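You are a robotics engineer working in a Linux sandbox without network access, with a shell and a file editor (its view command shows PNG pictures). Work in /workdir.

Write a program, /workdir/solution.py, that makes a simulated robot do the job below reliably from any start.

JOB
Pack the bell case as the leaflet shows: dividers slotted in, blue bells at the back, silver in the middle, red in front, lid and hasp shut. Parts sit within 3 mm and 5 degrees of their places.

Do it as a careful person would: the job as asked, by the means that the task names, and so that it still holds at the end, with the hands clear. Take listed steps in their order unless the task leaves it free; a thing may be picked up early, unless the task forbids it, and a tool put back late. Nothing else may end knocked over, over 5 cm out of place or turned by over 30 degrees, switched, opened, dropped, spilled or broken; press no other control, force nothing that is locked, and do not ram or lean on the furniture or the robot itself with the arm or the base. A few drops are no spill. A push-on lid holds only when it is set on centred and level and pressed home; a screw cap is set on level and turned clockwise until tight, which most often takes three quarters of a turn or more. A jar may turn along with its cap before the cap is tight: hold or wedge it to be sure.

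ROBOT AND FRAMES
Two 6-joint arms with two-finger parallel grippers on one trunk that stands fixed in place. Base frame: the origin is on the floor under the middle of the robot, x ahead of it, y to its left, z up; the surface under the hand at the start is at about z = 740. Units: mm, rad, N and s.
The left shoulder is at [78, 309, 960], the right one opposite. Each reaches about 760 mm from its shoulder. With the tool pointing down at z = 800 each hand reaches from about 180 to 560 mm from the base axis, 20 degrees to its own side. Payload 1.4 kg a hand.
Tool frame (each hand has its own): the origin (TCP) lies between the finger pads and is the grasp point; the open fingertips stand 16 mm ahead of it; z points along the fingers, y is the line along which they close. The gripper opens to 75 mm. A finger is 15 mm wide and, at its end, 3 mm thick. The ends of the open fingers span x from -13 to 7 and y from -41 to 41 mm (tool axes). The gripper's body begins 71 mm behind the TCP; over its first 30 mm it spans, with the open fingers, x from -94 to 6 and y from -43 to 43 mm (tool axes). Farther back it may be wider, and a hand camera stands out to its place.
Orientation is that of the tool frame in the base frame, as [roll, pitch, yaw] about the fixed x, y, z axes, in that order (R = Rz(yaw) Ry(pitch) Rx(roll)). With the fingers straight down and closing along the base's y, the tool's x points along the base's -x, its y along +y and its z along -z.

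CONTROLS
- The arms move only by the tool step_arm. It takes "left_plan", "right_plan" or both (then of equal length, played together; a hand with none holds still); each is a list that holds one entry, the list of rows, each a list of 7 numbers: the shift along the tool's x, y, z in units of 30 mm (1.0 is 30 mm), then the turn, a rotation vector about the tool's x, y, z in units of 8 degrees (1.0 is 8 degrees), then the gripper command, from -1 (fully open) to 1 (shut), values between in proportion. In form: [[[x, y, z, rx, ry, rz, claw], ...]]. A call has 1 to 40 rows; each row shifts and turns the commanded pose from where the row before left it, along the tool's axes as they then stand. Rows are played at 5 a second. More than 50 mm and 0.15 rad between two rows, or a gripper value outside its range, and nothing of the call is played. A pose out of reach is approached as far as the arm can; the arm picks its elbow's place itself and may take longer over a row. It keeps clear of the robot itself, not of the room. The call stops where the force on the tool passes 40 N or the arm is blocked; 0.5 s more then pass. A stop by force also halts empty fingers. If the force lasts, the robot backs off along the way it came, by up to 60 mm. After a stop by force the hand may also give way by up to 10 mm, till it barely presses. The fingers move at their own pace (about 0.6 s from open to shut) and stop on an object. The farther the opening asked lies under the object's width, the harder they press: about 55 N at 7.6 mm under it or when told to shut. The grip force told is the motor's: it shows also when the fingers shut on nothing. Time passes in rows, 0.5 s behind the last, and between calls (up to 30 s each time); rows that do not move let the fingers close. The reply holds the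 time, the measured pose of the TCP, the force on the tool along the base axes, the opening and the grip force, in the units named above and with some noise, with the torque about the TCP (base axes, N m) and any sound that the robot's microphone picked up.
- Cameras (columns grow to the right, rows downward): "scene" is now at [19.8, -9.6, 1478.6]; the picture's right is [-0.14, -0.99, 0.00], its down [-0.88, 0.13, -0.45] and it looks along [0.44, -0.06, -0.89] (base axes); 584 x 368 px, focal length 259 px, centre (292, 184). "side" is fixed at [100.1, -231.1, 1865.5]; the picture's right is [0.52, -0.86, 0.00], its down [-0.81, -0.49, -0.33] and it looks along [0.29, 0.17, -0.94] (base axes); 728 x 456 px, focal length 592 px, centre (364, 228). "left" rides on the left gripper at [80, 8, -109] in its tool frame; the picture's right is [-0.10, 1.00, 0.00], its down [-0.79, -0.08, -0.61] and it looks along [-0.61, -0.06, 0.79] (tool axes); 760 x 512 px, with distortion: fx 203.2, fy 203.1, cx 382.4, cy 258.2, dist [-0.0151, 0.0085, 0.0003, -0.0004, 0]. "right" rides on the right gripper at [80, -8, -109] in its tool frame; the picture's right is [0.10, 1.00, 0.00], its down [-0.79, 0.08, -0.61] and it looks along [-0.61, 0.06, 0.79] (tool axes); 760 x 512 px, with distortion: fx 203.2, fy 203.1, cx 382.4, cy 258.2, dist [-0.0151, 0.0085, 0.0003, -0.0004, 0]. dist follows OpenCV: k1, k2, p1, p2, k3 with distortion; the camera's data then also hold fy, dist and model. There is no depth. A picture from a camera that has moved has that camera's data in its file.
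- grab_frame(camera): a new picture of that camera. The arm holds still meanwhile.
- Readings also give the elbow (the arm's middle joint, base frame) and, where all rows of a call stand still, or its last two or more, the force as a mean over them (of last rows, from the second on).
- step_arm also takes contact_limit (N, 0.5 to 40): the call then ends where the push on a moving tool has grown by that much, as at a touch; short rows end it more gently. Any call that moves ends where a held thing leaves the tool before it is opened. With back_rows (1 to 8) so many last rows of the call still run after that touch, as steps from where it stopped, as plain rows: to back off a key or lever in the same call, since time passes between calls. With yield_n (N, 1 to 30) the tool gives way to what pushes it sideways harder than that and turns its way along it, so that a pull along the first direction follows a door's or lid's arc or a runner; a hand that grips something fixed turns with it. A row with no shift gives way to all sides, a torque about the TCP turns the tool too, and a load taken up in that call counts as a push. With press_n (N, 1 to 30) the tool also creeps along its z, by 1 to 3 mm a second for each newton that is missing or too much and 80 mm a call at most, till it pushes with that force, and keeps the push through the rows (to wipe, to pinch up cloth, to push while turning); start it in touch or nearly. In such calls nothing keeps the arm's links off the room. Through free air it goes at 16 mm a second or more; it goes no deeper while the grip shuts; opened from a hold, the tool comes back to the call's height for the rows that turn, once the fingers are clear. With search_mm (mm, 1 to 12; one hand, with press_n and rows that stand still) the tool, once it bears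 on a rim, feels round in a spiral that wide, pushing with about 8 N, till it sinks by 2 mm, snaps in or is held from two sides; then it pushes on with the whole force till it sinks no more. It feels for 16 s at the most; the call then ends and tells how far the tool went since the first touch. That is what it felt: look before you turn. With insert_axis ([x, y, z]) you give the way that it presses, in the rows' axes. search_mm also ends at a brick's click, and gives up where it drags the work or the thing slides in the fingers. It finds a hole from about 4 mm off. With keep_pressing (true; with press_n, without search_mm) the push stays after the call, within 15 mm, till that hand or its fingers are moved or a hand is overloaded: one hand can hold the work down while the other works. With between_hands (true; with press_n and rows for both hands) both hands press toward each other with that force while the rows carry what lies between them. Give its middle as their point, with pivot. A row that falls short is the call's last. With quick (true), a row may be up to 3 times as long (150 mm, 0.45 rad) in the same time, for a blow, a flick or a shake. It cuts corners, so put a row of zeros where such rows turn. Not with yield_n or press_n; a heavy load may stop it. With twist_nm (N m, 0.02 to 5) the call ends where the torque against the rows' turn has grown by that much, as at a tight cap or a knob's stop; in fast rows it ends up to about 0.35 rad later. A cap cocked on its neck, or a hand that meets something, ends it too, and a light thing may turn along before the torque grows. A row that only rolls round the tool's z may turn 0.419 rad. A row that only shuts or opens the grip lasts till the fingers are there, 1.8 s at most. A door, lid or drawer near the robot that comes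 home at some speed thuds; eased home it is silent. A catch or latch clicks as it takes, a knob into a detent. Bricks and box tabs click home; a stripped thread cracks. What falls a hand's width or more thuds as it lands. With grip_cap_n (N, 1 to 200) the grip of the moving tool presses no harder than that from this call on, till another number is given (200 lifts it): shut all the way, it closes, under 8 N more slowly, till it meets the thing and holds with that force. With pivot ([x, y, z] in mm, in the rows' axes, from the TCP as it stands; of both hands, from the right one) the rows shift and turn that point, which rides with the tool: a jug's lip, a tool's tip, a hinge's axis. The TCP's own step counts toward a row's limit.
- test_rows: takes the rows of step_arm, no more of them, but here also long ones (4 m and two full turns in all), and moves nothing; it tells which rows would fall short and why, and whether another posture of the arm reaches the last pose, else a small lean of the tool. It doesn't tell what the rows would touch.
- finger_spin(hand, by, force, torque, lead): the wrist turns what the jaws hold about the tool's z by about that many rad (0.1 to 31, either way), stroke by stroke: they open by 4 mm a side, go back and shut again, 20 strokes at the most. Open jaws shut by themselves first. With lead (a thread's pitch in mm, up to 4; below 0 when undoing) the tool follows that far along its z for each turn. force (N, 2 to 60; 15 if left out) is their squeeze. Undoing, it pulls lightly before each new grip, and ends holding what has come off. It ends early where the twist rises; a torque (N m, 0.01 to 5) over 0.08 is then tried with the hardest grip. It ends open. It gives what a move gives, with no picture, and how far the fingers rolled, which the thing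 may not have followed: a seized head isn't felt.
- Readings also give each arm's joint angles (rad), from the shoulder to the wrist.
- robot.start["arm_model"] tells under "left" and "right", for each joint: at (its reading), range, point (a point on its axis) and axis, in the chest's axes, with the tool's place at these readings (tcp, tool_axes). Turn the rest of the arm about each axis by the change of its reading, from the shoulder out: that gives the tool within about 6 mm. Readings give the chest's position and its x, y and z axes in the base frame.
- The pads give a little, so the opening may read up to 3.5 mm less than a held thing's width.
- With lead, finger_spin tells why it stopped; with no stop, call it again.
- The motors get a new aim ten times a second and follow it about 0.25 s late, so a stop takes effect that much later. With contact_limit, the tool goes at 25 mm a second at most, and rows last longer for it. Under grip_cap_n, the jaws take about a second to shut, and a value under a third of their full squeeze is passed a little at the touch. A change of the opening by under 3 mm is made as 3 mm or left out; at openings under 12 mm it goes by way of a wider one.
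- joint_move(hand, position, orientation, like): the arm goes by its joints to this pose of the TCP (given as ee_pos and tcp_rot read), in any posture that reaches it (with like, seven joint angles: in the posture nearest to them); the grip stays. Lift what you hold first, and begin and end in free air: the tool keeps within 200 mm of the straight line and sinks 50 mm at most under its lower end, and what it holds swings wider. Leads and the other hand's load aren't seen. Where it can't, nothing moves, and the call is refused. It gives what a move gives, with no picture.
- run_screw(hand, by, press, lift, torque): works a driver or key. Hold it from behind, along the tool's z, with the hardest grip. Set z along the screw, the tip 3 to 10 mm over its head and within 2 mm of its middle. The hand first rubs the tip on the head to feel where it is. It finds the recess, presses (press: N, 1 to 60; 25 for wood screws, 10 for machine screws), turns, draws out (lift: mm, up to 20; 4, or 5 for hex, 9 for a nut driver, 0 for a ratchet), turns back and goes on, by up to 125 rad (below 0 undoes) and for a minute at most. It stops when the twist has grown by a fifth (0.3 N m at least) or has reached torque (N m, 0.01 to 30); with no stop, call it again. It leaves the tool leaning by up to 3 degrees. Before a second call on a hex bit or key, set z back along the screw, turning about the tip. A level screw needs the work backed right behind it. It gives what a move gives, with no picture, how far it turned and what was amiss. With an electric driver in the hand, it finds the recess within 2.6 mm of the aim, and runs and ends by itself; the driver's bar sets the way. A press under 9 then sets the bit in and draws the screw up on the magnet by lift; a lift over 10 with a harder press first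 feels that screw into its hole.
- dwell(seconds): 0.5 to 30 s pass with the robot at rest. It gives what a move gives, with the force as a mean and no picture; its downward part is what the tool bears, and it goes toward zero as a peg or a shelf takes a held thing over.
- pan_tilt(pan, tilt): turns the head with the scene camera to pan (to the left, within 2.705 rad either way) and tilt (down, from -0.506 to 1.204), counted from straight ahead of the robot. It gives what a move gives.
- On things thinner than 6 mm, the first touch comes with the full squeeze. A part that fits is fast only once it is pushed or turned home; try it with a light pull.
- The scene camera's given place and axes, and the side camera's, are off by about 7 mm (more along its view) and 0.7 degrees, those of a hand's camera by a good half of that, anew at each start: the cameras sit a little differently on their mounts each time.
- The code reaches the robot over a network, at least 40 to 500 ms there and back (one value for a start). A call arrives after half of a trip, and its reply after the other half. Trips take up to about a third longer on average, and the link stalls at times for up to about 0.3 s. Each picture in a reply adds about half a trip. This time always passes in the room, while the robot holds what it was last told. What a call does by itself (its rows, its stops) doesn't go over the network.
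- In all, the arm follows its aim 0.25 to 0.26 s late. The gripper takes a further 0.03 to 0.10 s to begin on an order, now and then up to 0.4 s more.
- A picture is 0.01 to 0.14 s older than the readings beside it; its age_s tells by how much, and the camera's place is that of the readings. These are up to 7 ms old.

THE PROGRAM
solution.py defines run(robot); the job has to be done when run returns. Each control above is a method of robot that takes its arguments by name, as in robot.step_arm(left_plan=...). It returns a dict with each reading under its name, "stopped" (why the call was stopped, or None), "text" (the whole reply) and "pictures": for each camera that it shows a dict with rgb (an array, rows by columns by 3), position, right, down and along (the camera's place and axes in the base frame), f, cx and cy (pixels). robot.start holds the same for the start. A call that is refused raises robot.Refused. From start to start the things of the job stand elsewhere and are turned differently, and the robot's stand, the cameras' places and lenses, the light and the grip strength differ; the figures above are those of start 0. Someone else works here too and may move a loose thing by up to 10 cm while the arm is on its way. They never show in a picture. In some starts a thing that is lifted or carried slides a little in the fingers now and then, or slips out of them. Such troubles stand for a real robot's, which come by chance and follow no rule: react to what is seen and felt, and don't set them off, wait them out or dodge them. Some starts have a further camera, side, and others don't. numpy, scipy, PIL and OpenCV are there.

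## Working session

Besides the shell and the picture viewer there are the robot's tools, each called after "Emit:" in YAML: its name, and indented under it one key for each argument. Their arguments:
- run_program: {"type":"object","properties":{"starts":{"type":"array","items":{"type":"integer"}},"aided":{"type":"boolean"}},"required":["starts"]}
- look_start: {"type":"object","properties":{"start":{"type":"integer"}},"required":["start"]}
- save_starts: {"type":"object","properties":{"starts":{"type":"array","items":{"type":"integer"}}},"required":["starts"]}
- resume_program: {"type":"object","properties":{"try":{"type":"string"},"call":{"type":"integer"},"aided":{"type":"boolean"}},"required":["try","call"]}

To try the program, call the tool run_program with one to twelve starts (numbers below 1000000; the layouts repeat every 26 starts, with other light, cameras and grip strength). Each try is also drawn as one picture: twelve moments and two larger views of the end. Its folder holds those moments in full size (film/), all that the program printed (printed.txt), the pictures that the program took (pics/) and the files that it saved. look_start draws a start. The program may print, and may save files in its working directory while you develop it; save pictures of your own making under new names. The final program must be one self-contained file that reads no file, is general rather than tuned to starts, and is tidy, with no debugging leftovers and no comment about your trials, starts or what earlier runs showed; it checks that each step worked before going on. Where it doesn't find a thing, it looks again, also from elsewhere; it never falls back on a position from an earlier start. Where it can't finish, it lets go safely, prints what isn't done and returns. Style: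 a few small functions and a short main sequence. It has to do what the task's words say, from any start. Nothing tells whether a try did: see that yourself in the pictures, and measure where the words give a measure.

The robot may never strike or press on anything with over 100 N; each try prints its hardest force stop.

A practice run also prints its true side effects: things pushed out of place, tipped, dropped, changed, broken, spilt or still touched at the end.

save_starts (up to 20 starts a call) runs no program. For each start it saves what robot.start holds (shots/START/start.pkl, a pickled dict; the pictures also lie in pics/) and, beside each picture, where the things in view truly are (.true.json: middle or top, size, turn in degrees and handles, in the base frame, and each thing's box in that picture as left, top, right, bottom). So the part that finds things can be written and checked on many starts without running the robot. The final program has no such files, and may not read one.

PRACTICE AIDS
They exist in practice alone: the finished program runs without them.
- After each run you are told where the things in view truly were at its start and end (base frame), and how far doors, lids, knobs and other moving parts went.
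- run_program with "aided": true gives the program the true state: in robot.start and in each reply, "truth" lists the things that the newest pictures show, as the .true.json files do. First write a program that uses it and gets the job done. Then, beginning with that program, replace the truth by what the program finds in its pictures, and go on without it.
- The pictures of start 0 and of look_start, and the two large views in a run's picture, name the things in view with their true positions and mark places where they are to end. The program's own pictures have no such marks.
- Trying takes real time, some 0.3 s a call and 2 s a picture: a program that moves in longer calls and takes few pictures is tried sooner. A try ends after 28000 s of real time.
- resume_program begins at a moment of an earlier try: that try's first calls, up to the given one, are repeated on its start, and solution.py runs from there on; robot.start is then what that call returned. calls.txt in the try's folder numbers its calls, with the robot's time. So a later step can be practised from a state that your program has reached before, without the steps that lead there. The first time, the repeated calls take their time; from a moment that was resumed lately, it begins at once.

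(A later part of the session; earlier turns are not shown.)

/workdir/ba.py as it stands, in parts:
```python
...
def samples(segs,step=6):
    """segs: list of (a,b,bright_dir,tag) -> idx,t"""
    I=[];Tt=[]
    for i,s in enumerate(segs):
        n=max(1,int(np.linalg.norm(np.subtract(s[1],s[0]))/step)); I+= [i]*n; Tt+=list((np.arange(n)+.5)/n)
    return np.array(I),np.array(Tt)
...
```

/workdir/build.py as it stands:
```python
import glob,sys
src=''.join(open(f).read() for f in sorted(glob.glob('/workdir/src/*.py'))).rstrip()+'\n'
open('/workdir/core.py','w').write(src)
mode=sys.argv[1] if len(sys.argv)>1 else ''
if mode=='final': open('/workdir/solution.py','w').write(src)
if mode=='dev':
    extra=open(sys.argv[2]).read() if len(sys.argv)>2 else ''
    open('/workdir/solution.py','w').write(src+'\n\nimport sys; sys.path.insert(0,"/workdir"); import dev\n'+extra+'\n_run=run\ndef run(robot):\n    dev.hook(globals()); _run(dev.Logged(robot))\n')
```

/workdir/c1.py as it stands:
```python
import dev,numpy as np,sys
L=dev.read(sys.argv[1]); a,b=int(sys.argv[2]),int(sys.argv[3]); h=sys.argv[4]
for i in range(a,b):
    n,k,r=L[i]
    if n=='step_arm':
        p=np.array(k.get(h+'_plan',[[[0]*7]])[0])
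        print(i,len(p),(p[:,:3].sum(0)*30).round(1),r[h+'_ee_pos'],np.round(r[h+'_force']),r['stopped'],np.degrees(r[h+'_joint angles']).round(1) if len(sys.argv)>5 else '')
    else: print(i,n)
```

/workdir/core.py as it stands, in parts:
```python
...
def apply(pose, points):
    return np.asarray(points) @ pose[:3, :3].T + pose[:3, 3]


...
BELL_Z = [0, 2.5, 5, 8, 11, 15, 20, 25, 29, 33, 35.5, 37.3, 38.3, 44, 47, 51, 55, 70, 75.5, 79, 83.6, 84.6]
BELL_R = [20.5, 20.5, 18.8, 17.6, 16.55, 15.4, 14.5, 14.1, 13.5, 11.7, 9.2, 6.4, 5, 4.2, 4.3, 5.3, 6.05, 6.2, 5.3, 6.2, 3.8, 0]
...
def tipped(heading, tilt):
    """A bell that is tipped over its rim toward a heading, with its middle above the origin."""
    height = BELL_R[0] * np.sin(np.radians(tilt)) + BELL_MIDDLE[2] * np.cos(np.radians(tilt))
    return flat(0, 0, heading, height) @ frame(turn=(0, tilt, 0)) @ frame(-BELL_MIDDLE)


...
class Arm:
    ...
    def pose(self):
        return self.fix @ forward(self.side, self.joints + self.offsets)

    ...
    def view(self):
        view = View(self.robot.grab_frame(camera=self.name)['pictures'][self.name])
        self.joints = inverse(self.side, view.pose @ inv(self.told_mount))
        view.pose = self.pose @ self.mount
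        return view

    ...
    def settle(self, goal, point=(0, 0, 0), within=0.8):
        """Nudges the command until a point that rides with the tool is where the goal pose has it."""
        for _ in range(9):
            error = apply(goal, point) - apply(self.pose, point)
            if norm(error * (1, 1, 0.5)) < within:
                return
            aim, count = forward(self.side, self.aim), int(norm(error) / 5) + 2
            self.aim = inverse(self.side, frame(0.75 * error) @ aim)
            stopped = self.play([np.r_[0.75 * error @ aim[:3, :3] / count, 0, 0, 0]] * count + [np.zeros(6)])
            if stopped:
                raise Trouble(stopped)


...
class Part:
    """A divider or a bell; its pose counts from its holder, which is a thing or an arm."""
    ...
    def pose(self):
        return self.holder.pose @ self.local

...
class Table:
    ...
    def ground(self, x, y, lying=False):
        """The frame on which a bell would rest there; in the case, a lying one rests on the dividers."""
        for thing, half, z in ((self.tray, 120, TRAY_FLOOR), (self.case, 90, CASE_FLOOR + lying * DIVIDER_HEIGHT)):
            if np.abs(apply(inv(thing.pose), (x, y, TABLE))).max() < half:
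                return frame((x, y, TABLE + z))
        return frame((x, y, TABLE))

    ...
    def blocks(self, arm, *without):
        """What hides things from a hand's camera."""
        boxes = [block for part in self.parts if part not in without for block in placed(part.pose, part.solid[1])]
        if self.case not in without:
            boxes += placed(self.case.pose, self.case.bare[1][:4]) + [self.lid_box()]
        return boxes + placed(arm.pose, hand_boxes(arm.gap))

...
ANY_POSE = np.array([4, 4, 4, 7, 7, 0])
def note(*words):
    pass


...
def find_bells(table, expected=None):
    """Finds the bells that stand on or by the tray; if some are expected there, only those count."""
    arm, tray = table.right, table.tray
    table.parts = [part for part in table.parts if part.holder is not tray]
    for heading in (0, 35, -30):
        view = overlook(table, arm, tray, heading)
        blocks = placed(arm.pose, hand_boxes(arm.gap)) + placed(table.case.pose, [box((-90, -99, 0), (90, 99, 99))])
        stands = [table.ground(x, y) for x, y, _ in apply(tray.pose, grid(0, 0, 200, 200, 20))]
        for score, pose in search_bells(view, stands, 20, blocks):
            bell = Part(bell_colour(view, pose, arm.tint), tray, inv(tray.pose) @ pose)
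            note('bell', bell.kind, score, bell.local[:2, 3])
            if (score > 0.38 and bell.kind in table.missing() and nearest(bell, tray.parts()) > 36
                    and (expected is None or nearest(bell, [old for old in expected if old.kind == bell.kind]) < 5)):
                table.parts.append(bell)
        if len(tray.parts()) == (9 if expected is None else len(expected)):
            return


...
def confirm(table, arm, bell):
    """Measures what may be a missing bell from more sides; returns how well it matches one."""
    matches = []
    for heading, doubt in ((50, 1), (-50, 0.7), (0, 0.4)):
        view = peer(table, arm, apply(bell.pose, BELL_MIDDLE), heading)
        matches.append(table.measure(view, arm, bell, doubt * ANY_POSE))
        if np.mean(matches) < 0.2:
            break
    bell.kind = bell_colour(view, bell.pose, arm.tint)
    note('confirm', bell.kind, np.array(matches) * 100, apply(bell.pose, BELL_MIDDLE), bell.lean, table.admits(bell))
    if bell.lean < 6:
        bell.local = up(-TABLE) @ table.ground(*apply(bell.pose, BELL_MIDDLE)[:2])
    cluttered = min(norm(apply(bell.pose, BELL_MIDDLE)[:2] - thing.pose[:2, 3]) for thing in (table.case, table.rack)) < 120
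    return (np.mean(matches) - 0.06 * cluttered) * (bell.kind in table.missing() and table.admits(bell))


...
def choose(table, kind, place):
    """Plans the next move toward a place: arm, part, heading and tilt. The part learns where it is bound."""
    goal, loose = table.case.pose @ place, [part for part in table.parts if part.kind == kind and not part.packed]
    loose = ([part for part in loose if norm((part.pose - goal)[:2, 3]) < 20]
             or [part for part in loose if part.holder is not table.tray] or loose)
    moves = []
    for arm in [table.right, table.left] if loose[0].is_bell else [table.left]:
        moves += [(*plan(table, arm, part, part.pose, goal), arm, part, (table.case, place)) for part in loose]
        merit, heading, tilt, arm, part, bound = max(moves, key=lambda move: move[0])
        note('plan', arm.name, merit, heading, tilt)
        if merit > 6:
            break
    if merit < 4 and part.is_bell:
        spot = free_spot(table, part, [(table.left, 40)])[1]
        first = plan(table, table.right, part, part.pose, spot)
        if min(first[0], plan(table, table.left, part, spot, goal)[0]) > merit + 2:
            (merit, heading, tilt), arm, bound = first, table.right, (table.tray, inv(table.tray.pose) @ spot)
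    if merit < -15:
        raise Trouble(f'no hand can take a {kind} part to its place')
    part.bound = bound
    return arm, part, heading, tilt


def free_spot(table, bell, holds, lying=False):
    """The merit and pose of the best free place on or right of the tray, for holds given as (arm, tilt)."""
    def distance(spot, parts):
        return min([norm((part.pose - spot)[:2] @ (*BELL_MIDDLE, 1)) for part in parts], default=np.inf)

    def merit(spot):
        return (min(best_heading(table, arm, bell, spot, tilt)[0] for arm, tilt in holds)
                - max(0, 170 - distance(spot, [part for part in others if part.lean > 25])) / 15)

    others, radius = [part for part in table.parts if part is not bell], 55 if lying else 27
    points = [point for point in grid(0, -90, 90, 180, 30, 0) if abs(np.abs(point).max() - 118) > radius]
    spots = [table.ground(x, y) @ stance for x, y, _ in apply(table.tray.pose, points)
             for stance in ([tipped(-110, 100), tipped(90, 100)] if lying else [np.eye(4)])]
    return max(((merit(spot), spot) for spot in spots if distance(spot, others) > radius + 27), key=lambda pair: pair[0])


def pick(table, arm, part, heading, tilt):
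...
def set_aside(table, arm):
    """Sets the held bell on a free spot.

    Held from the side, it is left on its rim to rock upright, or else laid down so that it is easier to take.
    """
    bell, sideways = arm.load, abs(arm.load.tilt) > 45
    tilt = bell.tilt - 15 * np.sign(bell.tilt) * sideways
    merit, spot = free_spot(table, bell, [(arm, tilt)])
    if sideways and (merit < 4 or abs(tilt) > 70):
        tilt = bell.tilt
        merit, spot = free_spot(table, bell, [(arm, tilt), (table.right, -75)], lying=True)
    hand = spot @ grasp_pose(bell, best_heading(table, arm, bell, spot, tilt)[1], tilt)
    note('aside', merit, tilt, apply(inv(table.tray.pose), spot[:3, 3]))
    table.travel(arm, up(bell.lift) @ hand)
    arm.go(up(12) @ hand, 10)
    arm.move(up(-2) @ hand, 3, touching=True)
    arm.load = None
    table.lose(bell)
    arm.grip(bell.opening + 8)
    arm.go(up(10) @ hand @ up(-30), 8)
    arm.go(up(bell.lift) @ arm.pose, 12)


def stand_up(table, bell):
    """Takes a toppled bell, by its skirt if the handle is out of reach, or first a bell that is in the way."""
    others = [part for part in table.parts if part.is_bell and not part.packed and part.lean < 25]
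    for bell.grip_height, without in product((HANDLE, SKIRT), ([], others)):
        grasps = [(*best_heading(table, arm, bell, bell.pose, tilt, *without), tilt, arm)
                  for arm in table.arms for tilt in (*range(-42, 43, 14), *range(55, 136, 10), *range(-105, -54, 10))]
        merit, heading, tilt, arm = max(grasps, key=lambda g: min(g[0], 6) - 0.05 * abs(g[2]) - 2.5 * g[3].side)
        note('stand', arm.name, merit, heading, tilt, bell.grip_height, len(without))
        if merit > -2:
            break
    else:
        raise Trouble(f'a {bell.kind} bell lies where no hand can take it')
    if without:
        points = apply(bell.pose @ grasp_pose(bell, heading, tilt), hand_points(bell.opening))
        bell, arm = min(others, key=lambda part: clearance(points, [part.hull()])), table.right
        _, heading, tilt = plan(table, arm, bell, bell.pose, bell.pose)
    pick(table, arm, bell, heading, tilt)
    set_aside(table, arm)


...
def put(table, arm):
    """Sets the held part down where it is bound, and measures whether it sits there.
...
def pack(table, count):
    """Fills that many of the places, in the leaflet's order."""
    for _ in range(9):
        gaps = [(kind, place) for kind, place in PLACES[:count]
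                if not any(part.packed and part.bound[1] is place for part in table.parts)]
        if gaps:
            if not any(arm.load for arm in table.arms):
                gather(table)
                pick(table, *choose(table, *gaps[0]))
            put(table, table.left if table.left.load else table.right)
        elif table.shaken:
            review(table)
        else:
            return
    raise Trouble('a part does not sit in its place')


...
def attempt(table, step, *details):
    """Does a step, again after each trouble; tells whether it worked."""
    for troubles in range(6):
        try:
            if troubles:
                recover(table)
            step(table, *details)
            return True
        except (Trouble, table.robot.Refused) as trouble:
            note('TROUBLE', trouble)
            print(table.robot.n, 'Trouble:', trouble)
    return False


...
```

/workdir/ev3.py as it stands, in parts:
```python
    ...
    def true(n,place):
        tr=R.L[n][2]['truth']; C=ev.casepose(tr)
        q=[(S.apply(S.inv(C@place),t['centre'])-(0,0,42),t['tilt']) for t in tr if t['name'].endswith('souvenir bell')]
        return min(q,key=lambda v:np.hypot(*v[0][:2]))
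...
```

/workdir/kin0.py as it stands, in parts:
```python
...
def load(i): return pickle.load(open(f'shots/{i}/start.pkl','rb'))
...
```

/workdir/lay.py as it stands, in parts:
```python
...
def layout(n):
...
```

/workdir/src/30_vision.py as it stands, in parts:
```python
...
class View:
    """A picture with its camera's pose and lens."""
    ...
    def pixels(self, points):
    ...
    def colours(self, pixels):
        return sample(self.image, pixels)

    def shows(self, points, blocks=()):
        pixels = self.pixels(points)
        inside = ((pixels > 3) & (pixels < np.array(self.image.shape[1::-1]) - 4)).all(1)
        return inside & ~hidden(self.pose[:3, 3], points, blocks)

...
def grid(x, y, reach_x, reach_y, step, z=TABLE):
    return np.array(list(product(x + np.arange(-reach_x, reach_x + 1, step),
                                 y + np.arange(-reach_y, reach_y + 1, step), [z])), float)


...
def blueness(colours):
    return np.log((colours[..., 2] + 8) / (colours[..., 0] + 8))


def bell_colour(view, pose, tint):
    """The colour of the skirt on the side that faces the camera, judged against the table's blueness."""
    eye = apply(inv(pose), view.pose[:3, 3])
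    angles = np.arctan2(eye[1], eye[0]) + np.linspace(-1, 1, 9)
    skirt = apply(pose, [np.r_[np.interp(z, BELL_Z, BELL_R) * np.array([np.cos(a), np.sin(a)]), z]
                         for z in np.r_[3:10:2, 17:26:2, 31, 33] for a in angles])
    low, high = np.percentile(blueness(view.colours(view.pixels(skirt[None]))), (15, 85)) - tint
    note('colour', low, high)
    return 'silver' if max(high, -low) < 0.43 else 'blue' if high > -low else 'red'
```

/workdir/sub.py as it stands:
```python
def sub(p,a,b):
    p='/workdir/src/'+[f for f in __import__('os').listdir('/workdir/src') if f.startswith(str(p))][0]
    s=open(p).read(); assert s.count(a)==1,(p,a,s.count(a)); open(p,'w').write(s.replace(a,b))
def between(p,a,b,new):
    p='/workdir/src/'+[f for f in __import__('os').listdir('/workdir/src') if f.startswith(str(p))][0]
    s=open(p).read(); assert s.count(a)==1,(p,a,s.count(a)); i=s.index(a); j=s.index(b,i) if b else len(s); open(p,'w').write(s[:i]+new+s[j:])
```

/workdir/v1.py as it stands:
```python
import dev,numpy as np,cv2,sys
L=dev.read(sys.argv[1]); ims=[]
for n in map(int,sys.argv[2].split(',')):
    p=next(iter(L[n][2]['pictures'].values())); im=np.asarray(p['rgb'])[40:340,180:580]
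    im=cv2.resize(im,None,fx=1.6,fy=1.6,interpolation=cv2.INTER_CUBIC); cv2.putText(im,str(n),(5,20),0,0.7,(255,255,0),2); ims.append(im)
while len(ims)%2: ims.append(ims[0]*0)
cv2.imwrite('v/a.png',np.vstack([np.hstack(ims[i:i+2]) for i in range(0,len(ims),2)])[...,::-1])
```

```bash
cd /workdir; ls shots | head -40; python3 - <<'E'
import json,glob,collections
for d in sorted(glob.glob('shots/*'),key=lambda s:int(s.split('/')[1]) if s.split('/')[1].isdigit() else 0)[:26]:
    seen={}
    for f in glob.glob(d+'/pics/*.true.json'):
        j=json.load(open(f)); j=j if isinstance(j,list) else j.get('things',j)
        for t in j:
            if 'bell' in t['name'] and 'souvenir' in t['name'] or 'divider' in t['name'] and 'rack' not in t['name']: continue
            seen[t['name']]=[round(x) for x in t.get('centre',t.get('top'))[:2]]+[round(t.get('yaw',0))]
    print(d,seen)
E
```

```text
0
1
10
11
12
13
14
15
16
17
18
19
2
20
21
22
23
24
25
3
4
5
6
7
8
9
shots/0 {'bell case': [443, 59, -86]}
shots/1 {'bell case': [383, 168, -89], 'brass hasp': [517, 170, 0]}
shots/2 {'bell case': [430, -28, -83], 'brass hasp': [563, -11, 0]}
shots/3 {'bell case': [430, 127, -111], 'brass hasp': [554, 78, 0], 'bell case lid': [558, 76, 0]}
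shots/4 {'bell case': [503, 170, -83], 'brass hasp': [636, 188, 0], 'bell case lid': [640, 188, 0]}
shots/5 {'bell case': [477, 141, -79], 'brass hasp': [609, 168, 0], 'bell case lid': [613, 169, 0]}
shots/6 {'bell case': [450, 34, -98]}
shots/7 {'bell case': [400, 127, -94], 'brass hasp': [534, 118, 0]}
shots/8 {'bell case': [461, 29, -99]}
shots/9 {'bell case': [423, 152, -89], 'brass hasp': [557, 154, 0], 'bell case lid': [561, 154, 0]}
shots/10 {'bell case': [454, 16, -82]}
shots/11 {'bell case': [455, 49, -111], 'brass hasp': [581, 2, 0]}
shots/12 {'bell case': [506, 139, -76], 'brass hasp': [636, 173, 0], 'bell case lid': [639, 174, 0]}
shots/13 {'bell case': [477, 63, -91], 'brass hasp': [611, 60, 0], 'bell case lid': [615, 60, 0]}
shots/14 {'bell case': [441, -25, -106], 'brass hasp': [570, -62, 0]}
shots/15 {'bell case': [426, 119, -85], 'brass hasp': [560, 130, 0]}
shots/16 {'bell case': [455, 61, -67]}
shots/17 {'bell case': [447, 153, -90], 'brass hasp': [582, 154, 0], 'bell case lid': [585, 154, 0]}
shots/18 {'bell case': [476, 93, -77], 'brass hasp': [607, 122, 0], 'bell case lid': [611, 123, 0]}
shots/19 {'bell case': [458, 164, -94], 'brass hasp': [592, 154, 0], 'bell case lid': [596, 154, 0]}
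shots/20 {'bell case': [408, -9, -110], 'brass hasp': [534, -55, 0]}
shots/21 {'bell case': [348, 119, -89], 'brass hasp': [482, 121, 0], 'bell case lid': [486, 121, 0]}
shots/22 {'bell case': [412, -24, -93], 'brass hasp': [546, -30, 0]}
shots/23 {'bell case': [403, 73, -79], 'brass hasp': [534, 99, 0]}
shots/24 {'bell case': [396, 193, -114], 'brass hasp': [519, 139, 0]}
shots/25 {'bell case': [437, 84, -89], 'brass hasp': [571, 87, 0]}
```

```bash
cd /workdir && cat lay.py | head -50; cat t6.py; cat t7.py; ls shots/0/pics
```

```text
import json,pickle,numpy as np,core
from core import *
class Fake:
    def __init__(s,n): s.start=pickle.load(open(f'/workdir/shots/{n}/start.pkl','rb'))
def truth(n):
    import glob
    out={}
    for f in sorted(glob.glob(f'/workdir/shots/{n}/pics/*.true.json')):
        for t in json.load(open(f))['things']: out[(t['name'],tuple(t['centre']))]=t
    return list(out.values())
def layout(n):
    T=truth(n); tb=Table(Fake(n))
    def g(name): return next(t for t in T if t['name']==name)
    c=g('bell case'); h=(c['yaw']+90+180)%360-180; tb.state[tb.case.slots]=[*apply(flat(*c['centre'][:2],h),(4,0,0))[:2],h]
    D=[t for t in T if t['name'].endswith(' divider')]; tb.state[tb.rack.slots]=[*np.mean([t['centre'] for t in D],0)[:2],(D[0]['yaw']+180)%180-90]
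    B=[t for t in T if t['name'].endswith('souvenir bell')]; tb.state[tb.tray.slots]=[*np.mean([t['centre'] for t in B],0)[:2],(np.median([(t['yaw']+45)%90 for t in B])-45)]
    for t in T:
        if t['name'].endswith('souvenir bell'):
            q=apply(inv(tb.tray.pose),t['centre']); tb.parts.append(Part(t['name'].split()[0],tb.tray,flat(q[0],q[1],0,6)))
    return tb
import sys,time,core
from lay import *
rng=np.random.default_rng(int(sys.argv[1])); log=[]
def pick(tb,arm,part,h,t):
    m=best_heading(tb,arm,part,part.pose,t)[0]; P=part.pose; arm.joints=arm.solve(up(96)@P@grasp_pose(part,h,t))
    part.local=inv(grasp_pose(part,0,t)); part.holder,part.tilt,arm.load=arm,t,part; log.append('%s%d:%.0f'%(arm.name[0],t,m))
real=core.set_aside
def set_aside(tb,arm):
    bell=arm.load; arm.go=arm.grip=lambda *a,**k:None; arm.gap=arm.opening=12; tb.lose=lambda p:None; got=[]
    def move(p,*a,**k): got.append(up(2)@p)
    arm.move=move
    core.note=lambda *w: log.append('t%.0f'%w[3]) if w[0]=='travel' else log.append('>%.0f/%d@%s'%(w[1],w[2],w[3][:2].round())) if w[0]=='aside' else None
    real(tb,arm); P=got[0]@bell.local; bell.holder=tb.top; log.append('S'*(bell.grip_height==22)); bell.grip_height=70
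    bell.local=up(-TABLE)@(P if P[2,2]<0.9 else tb.ground(*P[:2,3]))
core.pick,core.set_aside=pick,set_aside
for k in range(int(sys.argv[2])):
    n=rng.integers(26); tb=layout(n); gone=rng.integers(9); tb.parts.sort(key=lambda p:(COLOURS.index(p.kind),rng.random())); tb.parts=tb.parts[gone:]
    b=tb.parts[0]; o=b.pose[:2,3].copy(); b.holder=tb.top; tb.missing=lambda:[]
    while 1:
        x,y=o+rng.normal(size=2)*45; h=rng.uniform(-180,180); b.local=up(-TABLE)@tb.ground(x,y)@tipped(h,100)
        if all(norm((apply(b.pose,(0,0,z))-p.pose[:3,3])[:2])>r+17 for p in tb.parts[1:] for z,r in ((0,18),(25,14),(50,6),(80,6))) and tb.ground(x,y)[2,3]<747: break
    log.clear(); t0=time.time()
    try: gather(tb)
    except Trouble as e: log.append(str(e))
    print(n,'left',9-gone,apply(inv(tb.tray.pose),(x,y,0))[:2].round(),'h%.0f'%h,' '.join(log),'%.0fs'%(time.time()-t0),flush=True)
"""offline dry run of the whole job: t7.py seed jitter layouts...  (kinematics only; reports the least true room per step)"""
import sys,core
from lay import *
np.set_printoptions(precision=0,suppress=True)
REAL_LOW=np.array([-148.0,-88,25,-88,2,-118]); 
def dry(n,rng,jit):
    tb=layout(n); moved=''
    if jit:
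        th=[tb.case,tb.rack,tb.tray][rng.integers(3) if jit>1 else 0]; old=tb.state.copy()
        while True:
            a=rng.uniform(0,6.28); d=rng.uniform(40,100)*np.array([np.cos(a),np.sin(a)]); tb.state[:]=old; tb.state[th.slots]+=[*d,0]
            pts=apply(th.pose,th.bare[0][:,0]); other=[box((-h,-k,0),(h,k,99),t.pose) for t,h,k in ((tb.case,86,95),(tb.rack,90,100),(tb.tray,120,120)) if t is not th]
            if clearance(pts,other)>10 and pts[:,0].min()>255: break
        moved='%s%s'%(th.name,d)
    tb.parts+=[Part(kind, tb.rack, flat(x, 0, 90, TRAY_FLOOR)) for kind, x in (('long', 60), ('long', 20), ('short', -20), ('short', -60))]
    log=[]; cur=[None]
    def follow(s,poses,touching=False,**o):
        for p in poses:
            j=s.solve(p); sl=min((j-REAL_LOW).min(),(JOINT_HIGH-j).min())
            pts=hand_points(s.opening); far=pts[pts[:,2]<-30]; P=np.r_[apply(p,far),apply(wrist_pose(s.side,j),WRIST_MOTOR+(6,0,0))]
            ob=tb.obstacles(); c=clearance(P,[b for b in ob if not any(b is x for x in BODY)]) if cur[0] not in ('lid',) else 99
            log.append((cur[0],sl,c,clearance(P,BODY),j[2]))
            s.joints=s.aim=j
    Arm.follow=follow
    Arm.settle=lambda s,goal,*a: follow(s,[goal])
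    def grip(s,o,f=200): s.opening=o; s.gap=max(o,25 if f==10 else 0 if cur[0]=='hasp' else 1.5 if cur[0][0] in 'lh' or cur[0].startswith('sh') else 11)
    Arm.grip=grip; Arm.view=lambda s:None; Table.look=lambda *a:None; Table.measure=lambda *a,**k:0.6
    Arm.reaches=lambda s,poses: s.slack(poses)>-3 and clearance(np.concatenate([apply(p,hand_points(0)) for p in poses]),BODY)>-12
    def mh(t,a): t.hasp=80 if not hasattr(t,'seen') else 0; t.seen=1
    core.measure_hasp=mh; plans=[]
    core.note=lambda *w: plans.append((cur[0],w[1][0],w[2],w[4])) if w[0]=='plan' else None
    tb.robot._last={'text':'','left_force':0,'right_force':0}
    for a in tb.arms: a.joints=a.aim=a.solve(tool((240,480*a.side,960),0,0))
    steps=[('%s%d'%(k[:3] if k in COLOURS else k,i+1),pack,i+1) for i,(k,p) in enumerate(PLACES)]+[('review',review),('lid',close_lid),('hasp',close_hasp),('end',withdraw)]
    out=[]
    for name,f,*a in steps:
        cur[0]=name
        try: f(tb,*a)
        except Trouble as e: out.append('%s:TROUBLE %s'%(name,e)); break
        m=np.array([l[1:] for l in log if l[0]==name]).min(0)
        if m[0]<2 or m[1]<3 or m[2]<-3 or m[3]<36: out.append('%s[j%.0f c%.0f b%.0f e%.0f]%s'%(name,*m,''.join(' %s%d:%.0f'%(p[1],p[3],p[2]) for p in plans if p[0]==name)))
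    print(n,moved,'|',' '.join(out),flush=True)
rng=np.random.default_rng(int(sys.argv[1]))
for n in sys.argv[3:]: dry(int(n),rng,int(sys.argv[2]))
000_left.json
000_left.png
000_left.true.json
000_right.json
000_right.png
000_right.true.json
000_scene.json
000_scene.png
000_scene.true.json
000_side.json
000_side.png
000_side.true.json
```

```bash
cd /workdir && python3 mont.py v/a.png 4 0.62 60,40,560,330 shots/{0,1,2,4,12,14,16,17,20,21,22,24}/pics/*scene.png 2>&1 | tail -3; cat mont.py | head -20
```

```text
import sys
from PIL import Image
# usage: mont.py out cols scale crop(l,t,r,b|-) files...
out,cols,sc,crop=sys.argv[1],int(sys.argv[2]),float(sys.argv[3]),sys.argv[4]
ims=[Image.open(f).convert('RGB') for f in sys.argv[5:]]
if crop!='-': ims=[im.crop(tuple(map(int,crop.split(',')))) for im in ims]
ims=[im.resize((int(im.width*sc),int(im.height*sc)),Image.BICUBIC) for im in ims]
w,h=max(i.width for i in ims),max(i.height for i in ims)
M=Image.new('RGB',(w*cols,h*((len(ims)+cols-1)//cols)))
for j,im in enumerate(ims): M.paste(im,((j%cols)*w,(j//cols)*h))
M.save(out)
```

View /workdir/v/a.png

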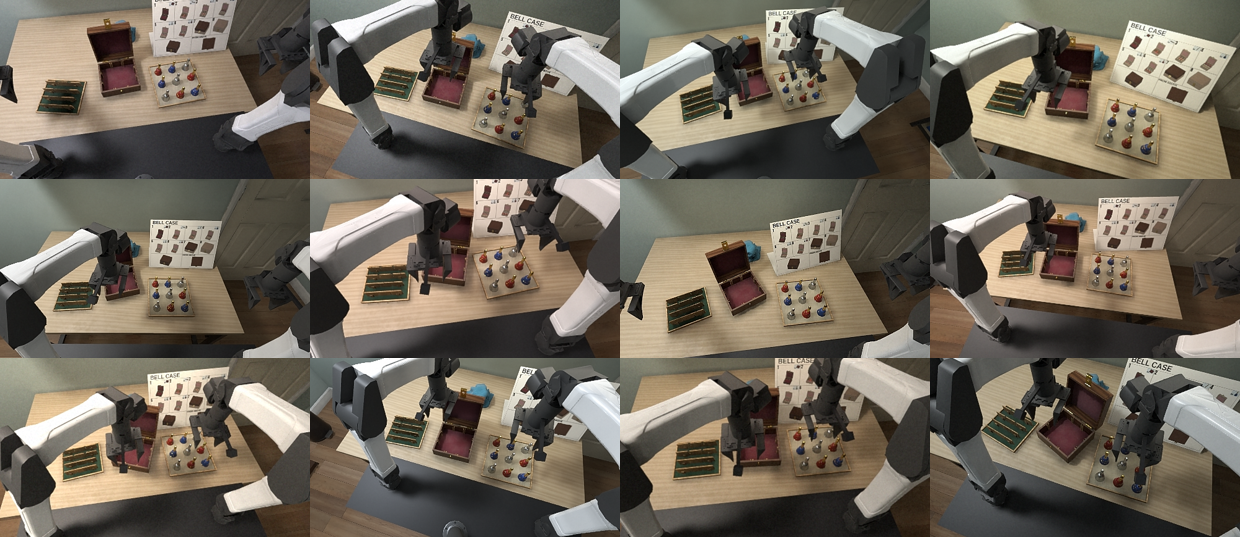

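```bash
cd /workdir && rm -rf src_ctx7 && cp -r src src_ctx7 && cat > e1.py <<'E'
from sub import *
between(30,"def bell_colour(view, pose, tint):",None,'''def skirt_blueness(view, pose, blocks):
    """The blueness at the points of a bell's skirt that the camera sees."""
    eye = apply(inv(pose), view.pose[:3, 3])
    angles = np.arctan2(eye[1], eye[0]) + np.linspace(-1, 1, 9)
    skirt = apply(pose, [np.r_[np.interp(z, BELL_Z, BELL_R) * np.array([np.cos(a), np.sin(a)]), z]
                         for z in np.r_[3:10:2, 17:26:2, 31:36:2] for a in angles])
    return blueness(view.colours(view.pixels(skirt[None])))[0, view.shows(skirt, blocks)]


def bell_colour(samples):
    """A bell's colour from the blueness of its skirt, counted from that of the table."""
    low, high = np.percentile(np.r_[samples, 0], (15, 85))
    note('colour', low, high, len(samples))
    return 'silver' if max(high, -low) < 0.43 else 'blue' if high > -low else 'red'


''')
sub(60,"bell = Part(bell_colour(view, pose, arm.tint), tray, inv(tray.pose) @ pose)","bell = Part(bell_colour(skirt_blueness(view, pose, blocks) - arm.tint), tray, inv(tray.pose) @ pose)")
sub(60,"""    matches = []
    for heading, doubt""","""    matches, samples = [], []
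    for heading, doubt""")
sub(60,"""doubt * ANY_POSE))
        if np.mean""","""doubt * ANY_POSE))
        samples.extend(skirt_blueness(view, bell.pose, table.blocks(arm)) - arm.tint)
        if np.mean""")
sub(60,"bell.kind = bell_colour(view, bell.pose, arm.tint)","bell.kind = bell_colour(samples)")
sub(60,"spot = free_spot(table, part, [(table.left, 40)])[1]","spot = free_spot(table, part, [(table.left, 40), (table.right, 24)])[1]")
sub(60,'''best free place on or right of the tray, for holds given as (arm, tilt)."""''','''best free place on the tray or out beside the things, for holds (arm, tilt)."""''')
sub(60,"""    spots = [table.ground(x, y) @ stance for x, y, _ in apply(table.tray.pose, points)
             for stance in ([tipped(-110, 100), tipped(90, 100)] if lying else [np.eye(4)])]""",
"""    points = np.r_[apply(table.tray.pose, points), apply(table.rack.pose, grid(0, 165, 60, 0, 30, 0))]
    stances = [tipped(heading, 100) for heading in (-110, -90, 90, 110)] if lying else [np.eye(4)]
    spots = [table.ground(x, y) @ stance for x, y, _ in points for stance in stances]""")
sub(60,"[(arm, tilt), (table.right, -75)], lying=True)","[(arm, tilt), (arm, -75)], lying=True)")
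sub(60,"""    pick(table, arm, bell, heading, tilt)
    set_aside(table, arm)
""","""    bell.bound = None
    pick(table, arm, bell, heading, tilt)
    set_aside(table, arm)
""")
sub(60,"""            put(table, table.left if table.left.load else table.right)
""","""            arm = table.left if table.left.load else table.right
            (put if arm.load.bound else set_aside)(table, arm)
""")
sub(60,"except (Trouble, table.robot.Refused) as trouble:","except (Trouble, ValueError, table.robot.Refused) as trouble:")
sub(40,"norm(error * (1, 1, 0.5)) < within","norm(error * (1, 1, 0.35)) < within")
E
python3 e1.py && python3 build.py && cat sub.py && cat > t10.py <<'E'
import sys,core,pickle
from lay import *
# are the spots left of the rack on the table top?
ims=[]
for n in range(26):
    tb=layout(n); st=tb.robot.start; v=View(st['pictures']['scene']); im=np.asarray(st['pictures']['scene']['rgb']).copy()
    for p in v.pixels(apply(tb.rack.pose,np.r_[grid(0,165,60,0,30,0),grid(0,230,100,0,100,0)])): cv2.circle(im,tuple(int(x) for x in p),2,(255,0,0),-1)
    ims.append(im[50:300,20:320]); print(n,tb.state[tb.rack.slots].round(),end='; ')
ims+=[ims[0]*0]*2
cv2.imwrite('v/a.png',cv2.resize(np.vstack([np.hstack(ims[i:i+7]) for i in range(0,28,7)])[...,::-1],None,fx=.75,fy=.75,interpolation=cv2.INTER_AREA))
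E
python3 t10.py
```

```text
def sub(p,a,b):
    p='/workdir/src/'+[f for f in __import__('os').listdir('/workdir/src') if f.startswith(str(p))][0]
    s=open(p).read(); assert s.count(a)==1,(p,a,s.count(a)); open(p,'w').write(s.replace(a,b))
def between(p,a,b,new):
    p='/workdir/src/'+[f for f in __import__('os').listdir('/workdir/src') if f.startswith(str(p))][0]
    s=open(p).read(); assert s.count(a)==1,(p,a,s.count(a)); i=s.index(a); j=s.index(b,i) if b else len(s); open(p,'w').write(s[:i]+new+s[j:])
0 [388. 345. -11.]; 1 [353. 434.   4.]; 2 [403. 264.  10.]; 3 [416. 443.  35.]; 4 [455. 439.   2.]; 5 [439. 398. -14.]; 6 [466. 336.  -2.]; 7 [356. 435.   5.]; 8 [448. 326.  -7.]; 9 [400. 440.  13.]; 10 [460. 271. -18.]; 11 [384. 298.   1.]; 12 [437. 390.   4.]; 13 [444. 341. -29.]; 14 [400. 246.  -4.]; 15 [413. 410. -10.]; 16 [409. 337.  17.]; 17 [450. 411.  12.]; 18 [460. 400.  14.]; 19 [461. 387.   5.]; 20 [412. 263.   7.]; 21 [350. 397.   5.]; 22 [396. 248.   1.]; 23 [362. 399.   8.]; 24 [364. 454. -13.]; 25 [408. 336. -18.]; 
```

View /workdir/v/a.png

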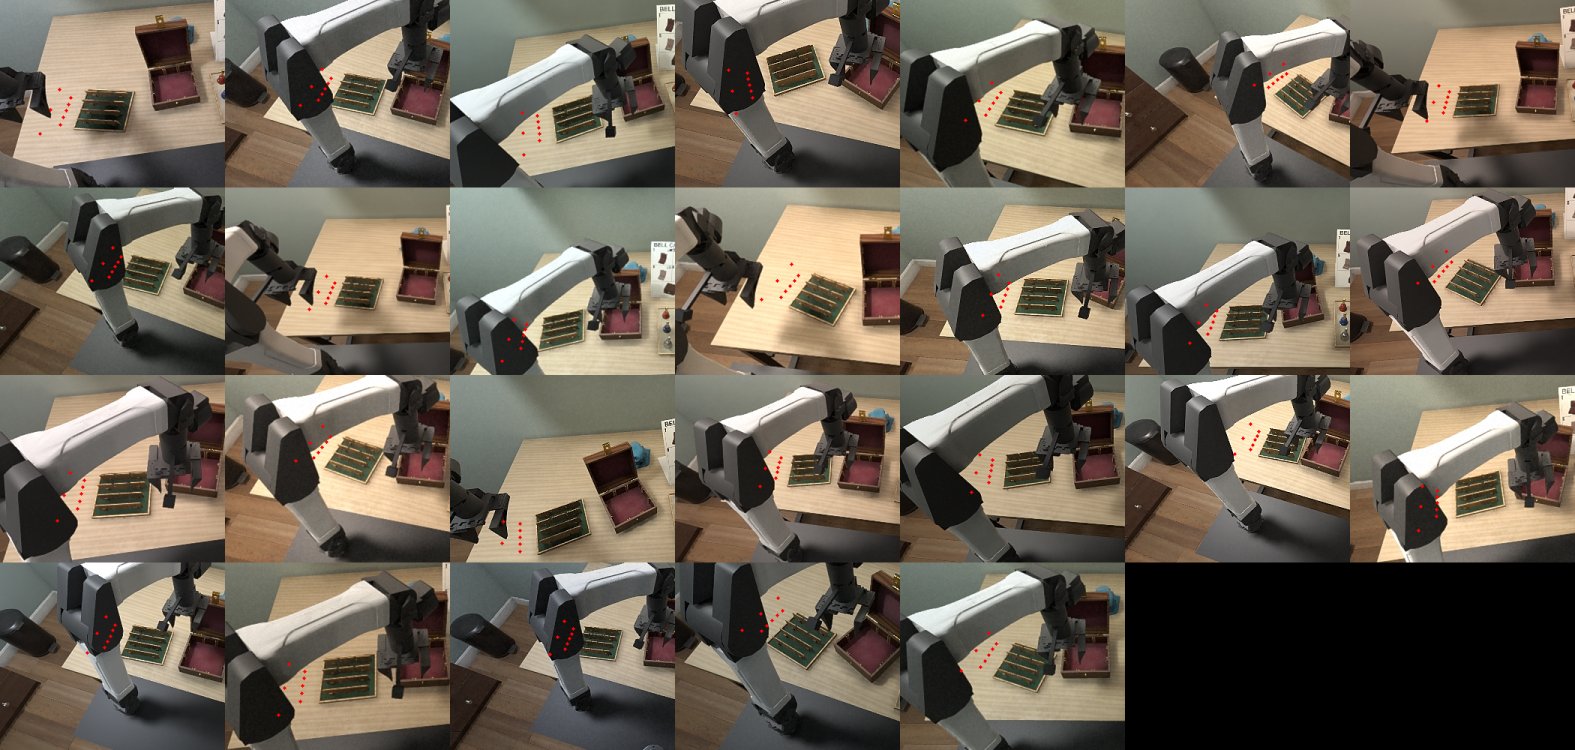

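```bash
cd /workdir && (time python3 t7.py 0 0 $(seq 0 12)) > /tmp/a.txt 2>&1 & cd /workdir && python3 t7.py 0 0 $(seq 13 25) > /tmp/b.txt 2>&1; wait; cat /tmp/a.txt /tmp/b.txt | cut -c1-260
```

```text
0  | blu7[j26 c-1 b18 e52] r40:2 r40:2 lid[j43 c99 b-4 e80]
1  | long1[j17 c2 b73 e96] l5:4 lid[j26 c99 b-4 e107] hasp[j17 c2 b8 e143]
2  | lid[j31 c99 b-4 e56]
3  | long1[j18 c2 b107 e78] l15:3 lid[j29 c99 b-4 e90]
4  | long1[j17 c2 b78 e50] l5:4 blu7[j17 c3 b22 e67] r24:-23 l40:-1 r24:-23 l40:8
5  | 
6  | long1[j17 c3 b75 e54] l15:4
7  | long1[j17 c2 b68 e92] l15:3 lid[j33 c99 b-4 e103]
8  | long1[j17 c3 b72 e46] l15:3
9  | long1[j17 c2 b74 e80] l5:4 lid[j32 c99 b-4 e94]
10  | 
11  | long1[j17 c1 b95 e53] l5:2
12  | blu7[j17 c2 b17 e51] r24:-23 l40:-20 r24:-23 l40:3

real	4m46.801s
user	4m44.756s
sys	0m0.099s
13  | 
14  | long1[j17 c0 b89 e55] l35:1 lid[j36 c99 b-4 e61]
15  | lid[j40 c99 b-4 e95]
16  | 
17  | long1[j17 c2 b78 e65] l5:3
18  | 
19  | long1[j17 c0 b73 e62] l5:2
20  | long1[j17 c2 b91 e47] l5:3 lid[j41 c99 b-4 e66]
21  | lid[j29 c99 b-4 e108] hasp[j17 c2 b-13 e69]
22  | lid[j31 c99 b-4 e56]
23  | lid[j42 c99 b-4 e92]
24  | long1[j17 c1 b73 e91] l5:3 lid[j21 c99 b-4 e108]
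25  | lid[j46 c99 b-4 e78]
```

```bash
cd /workdir
python3 build.py dev
```

```text
(no output)
```

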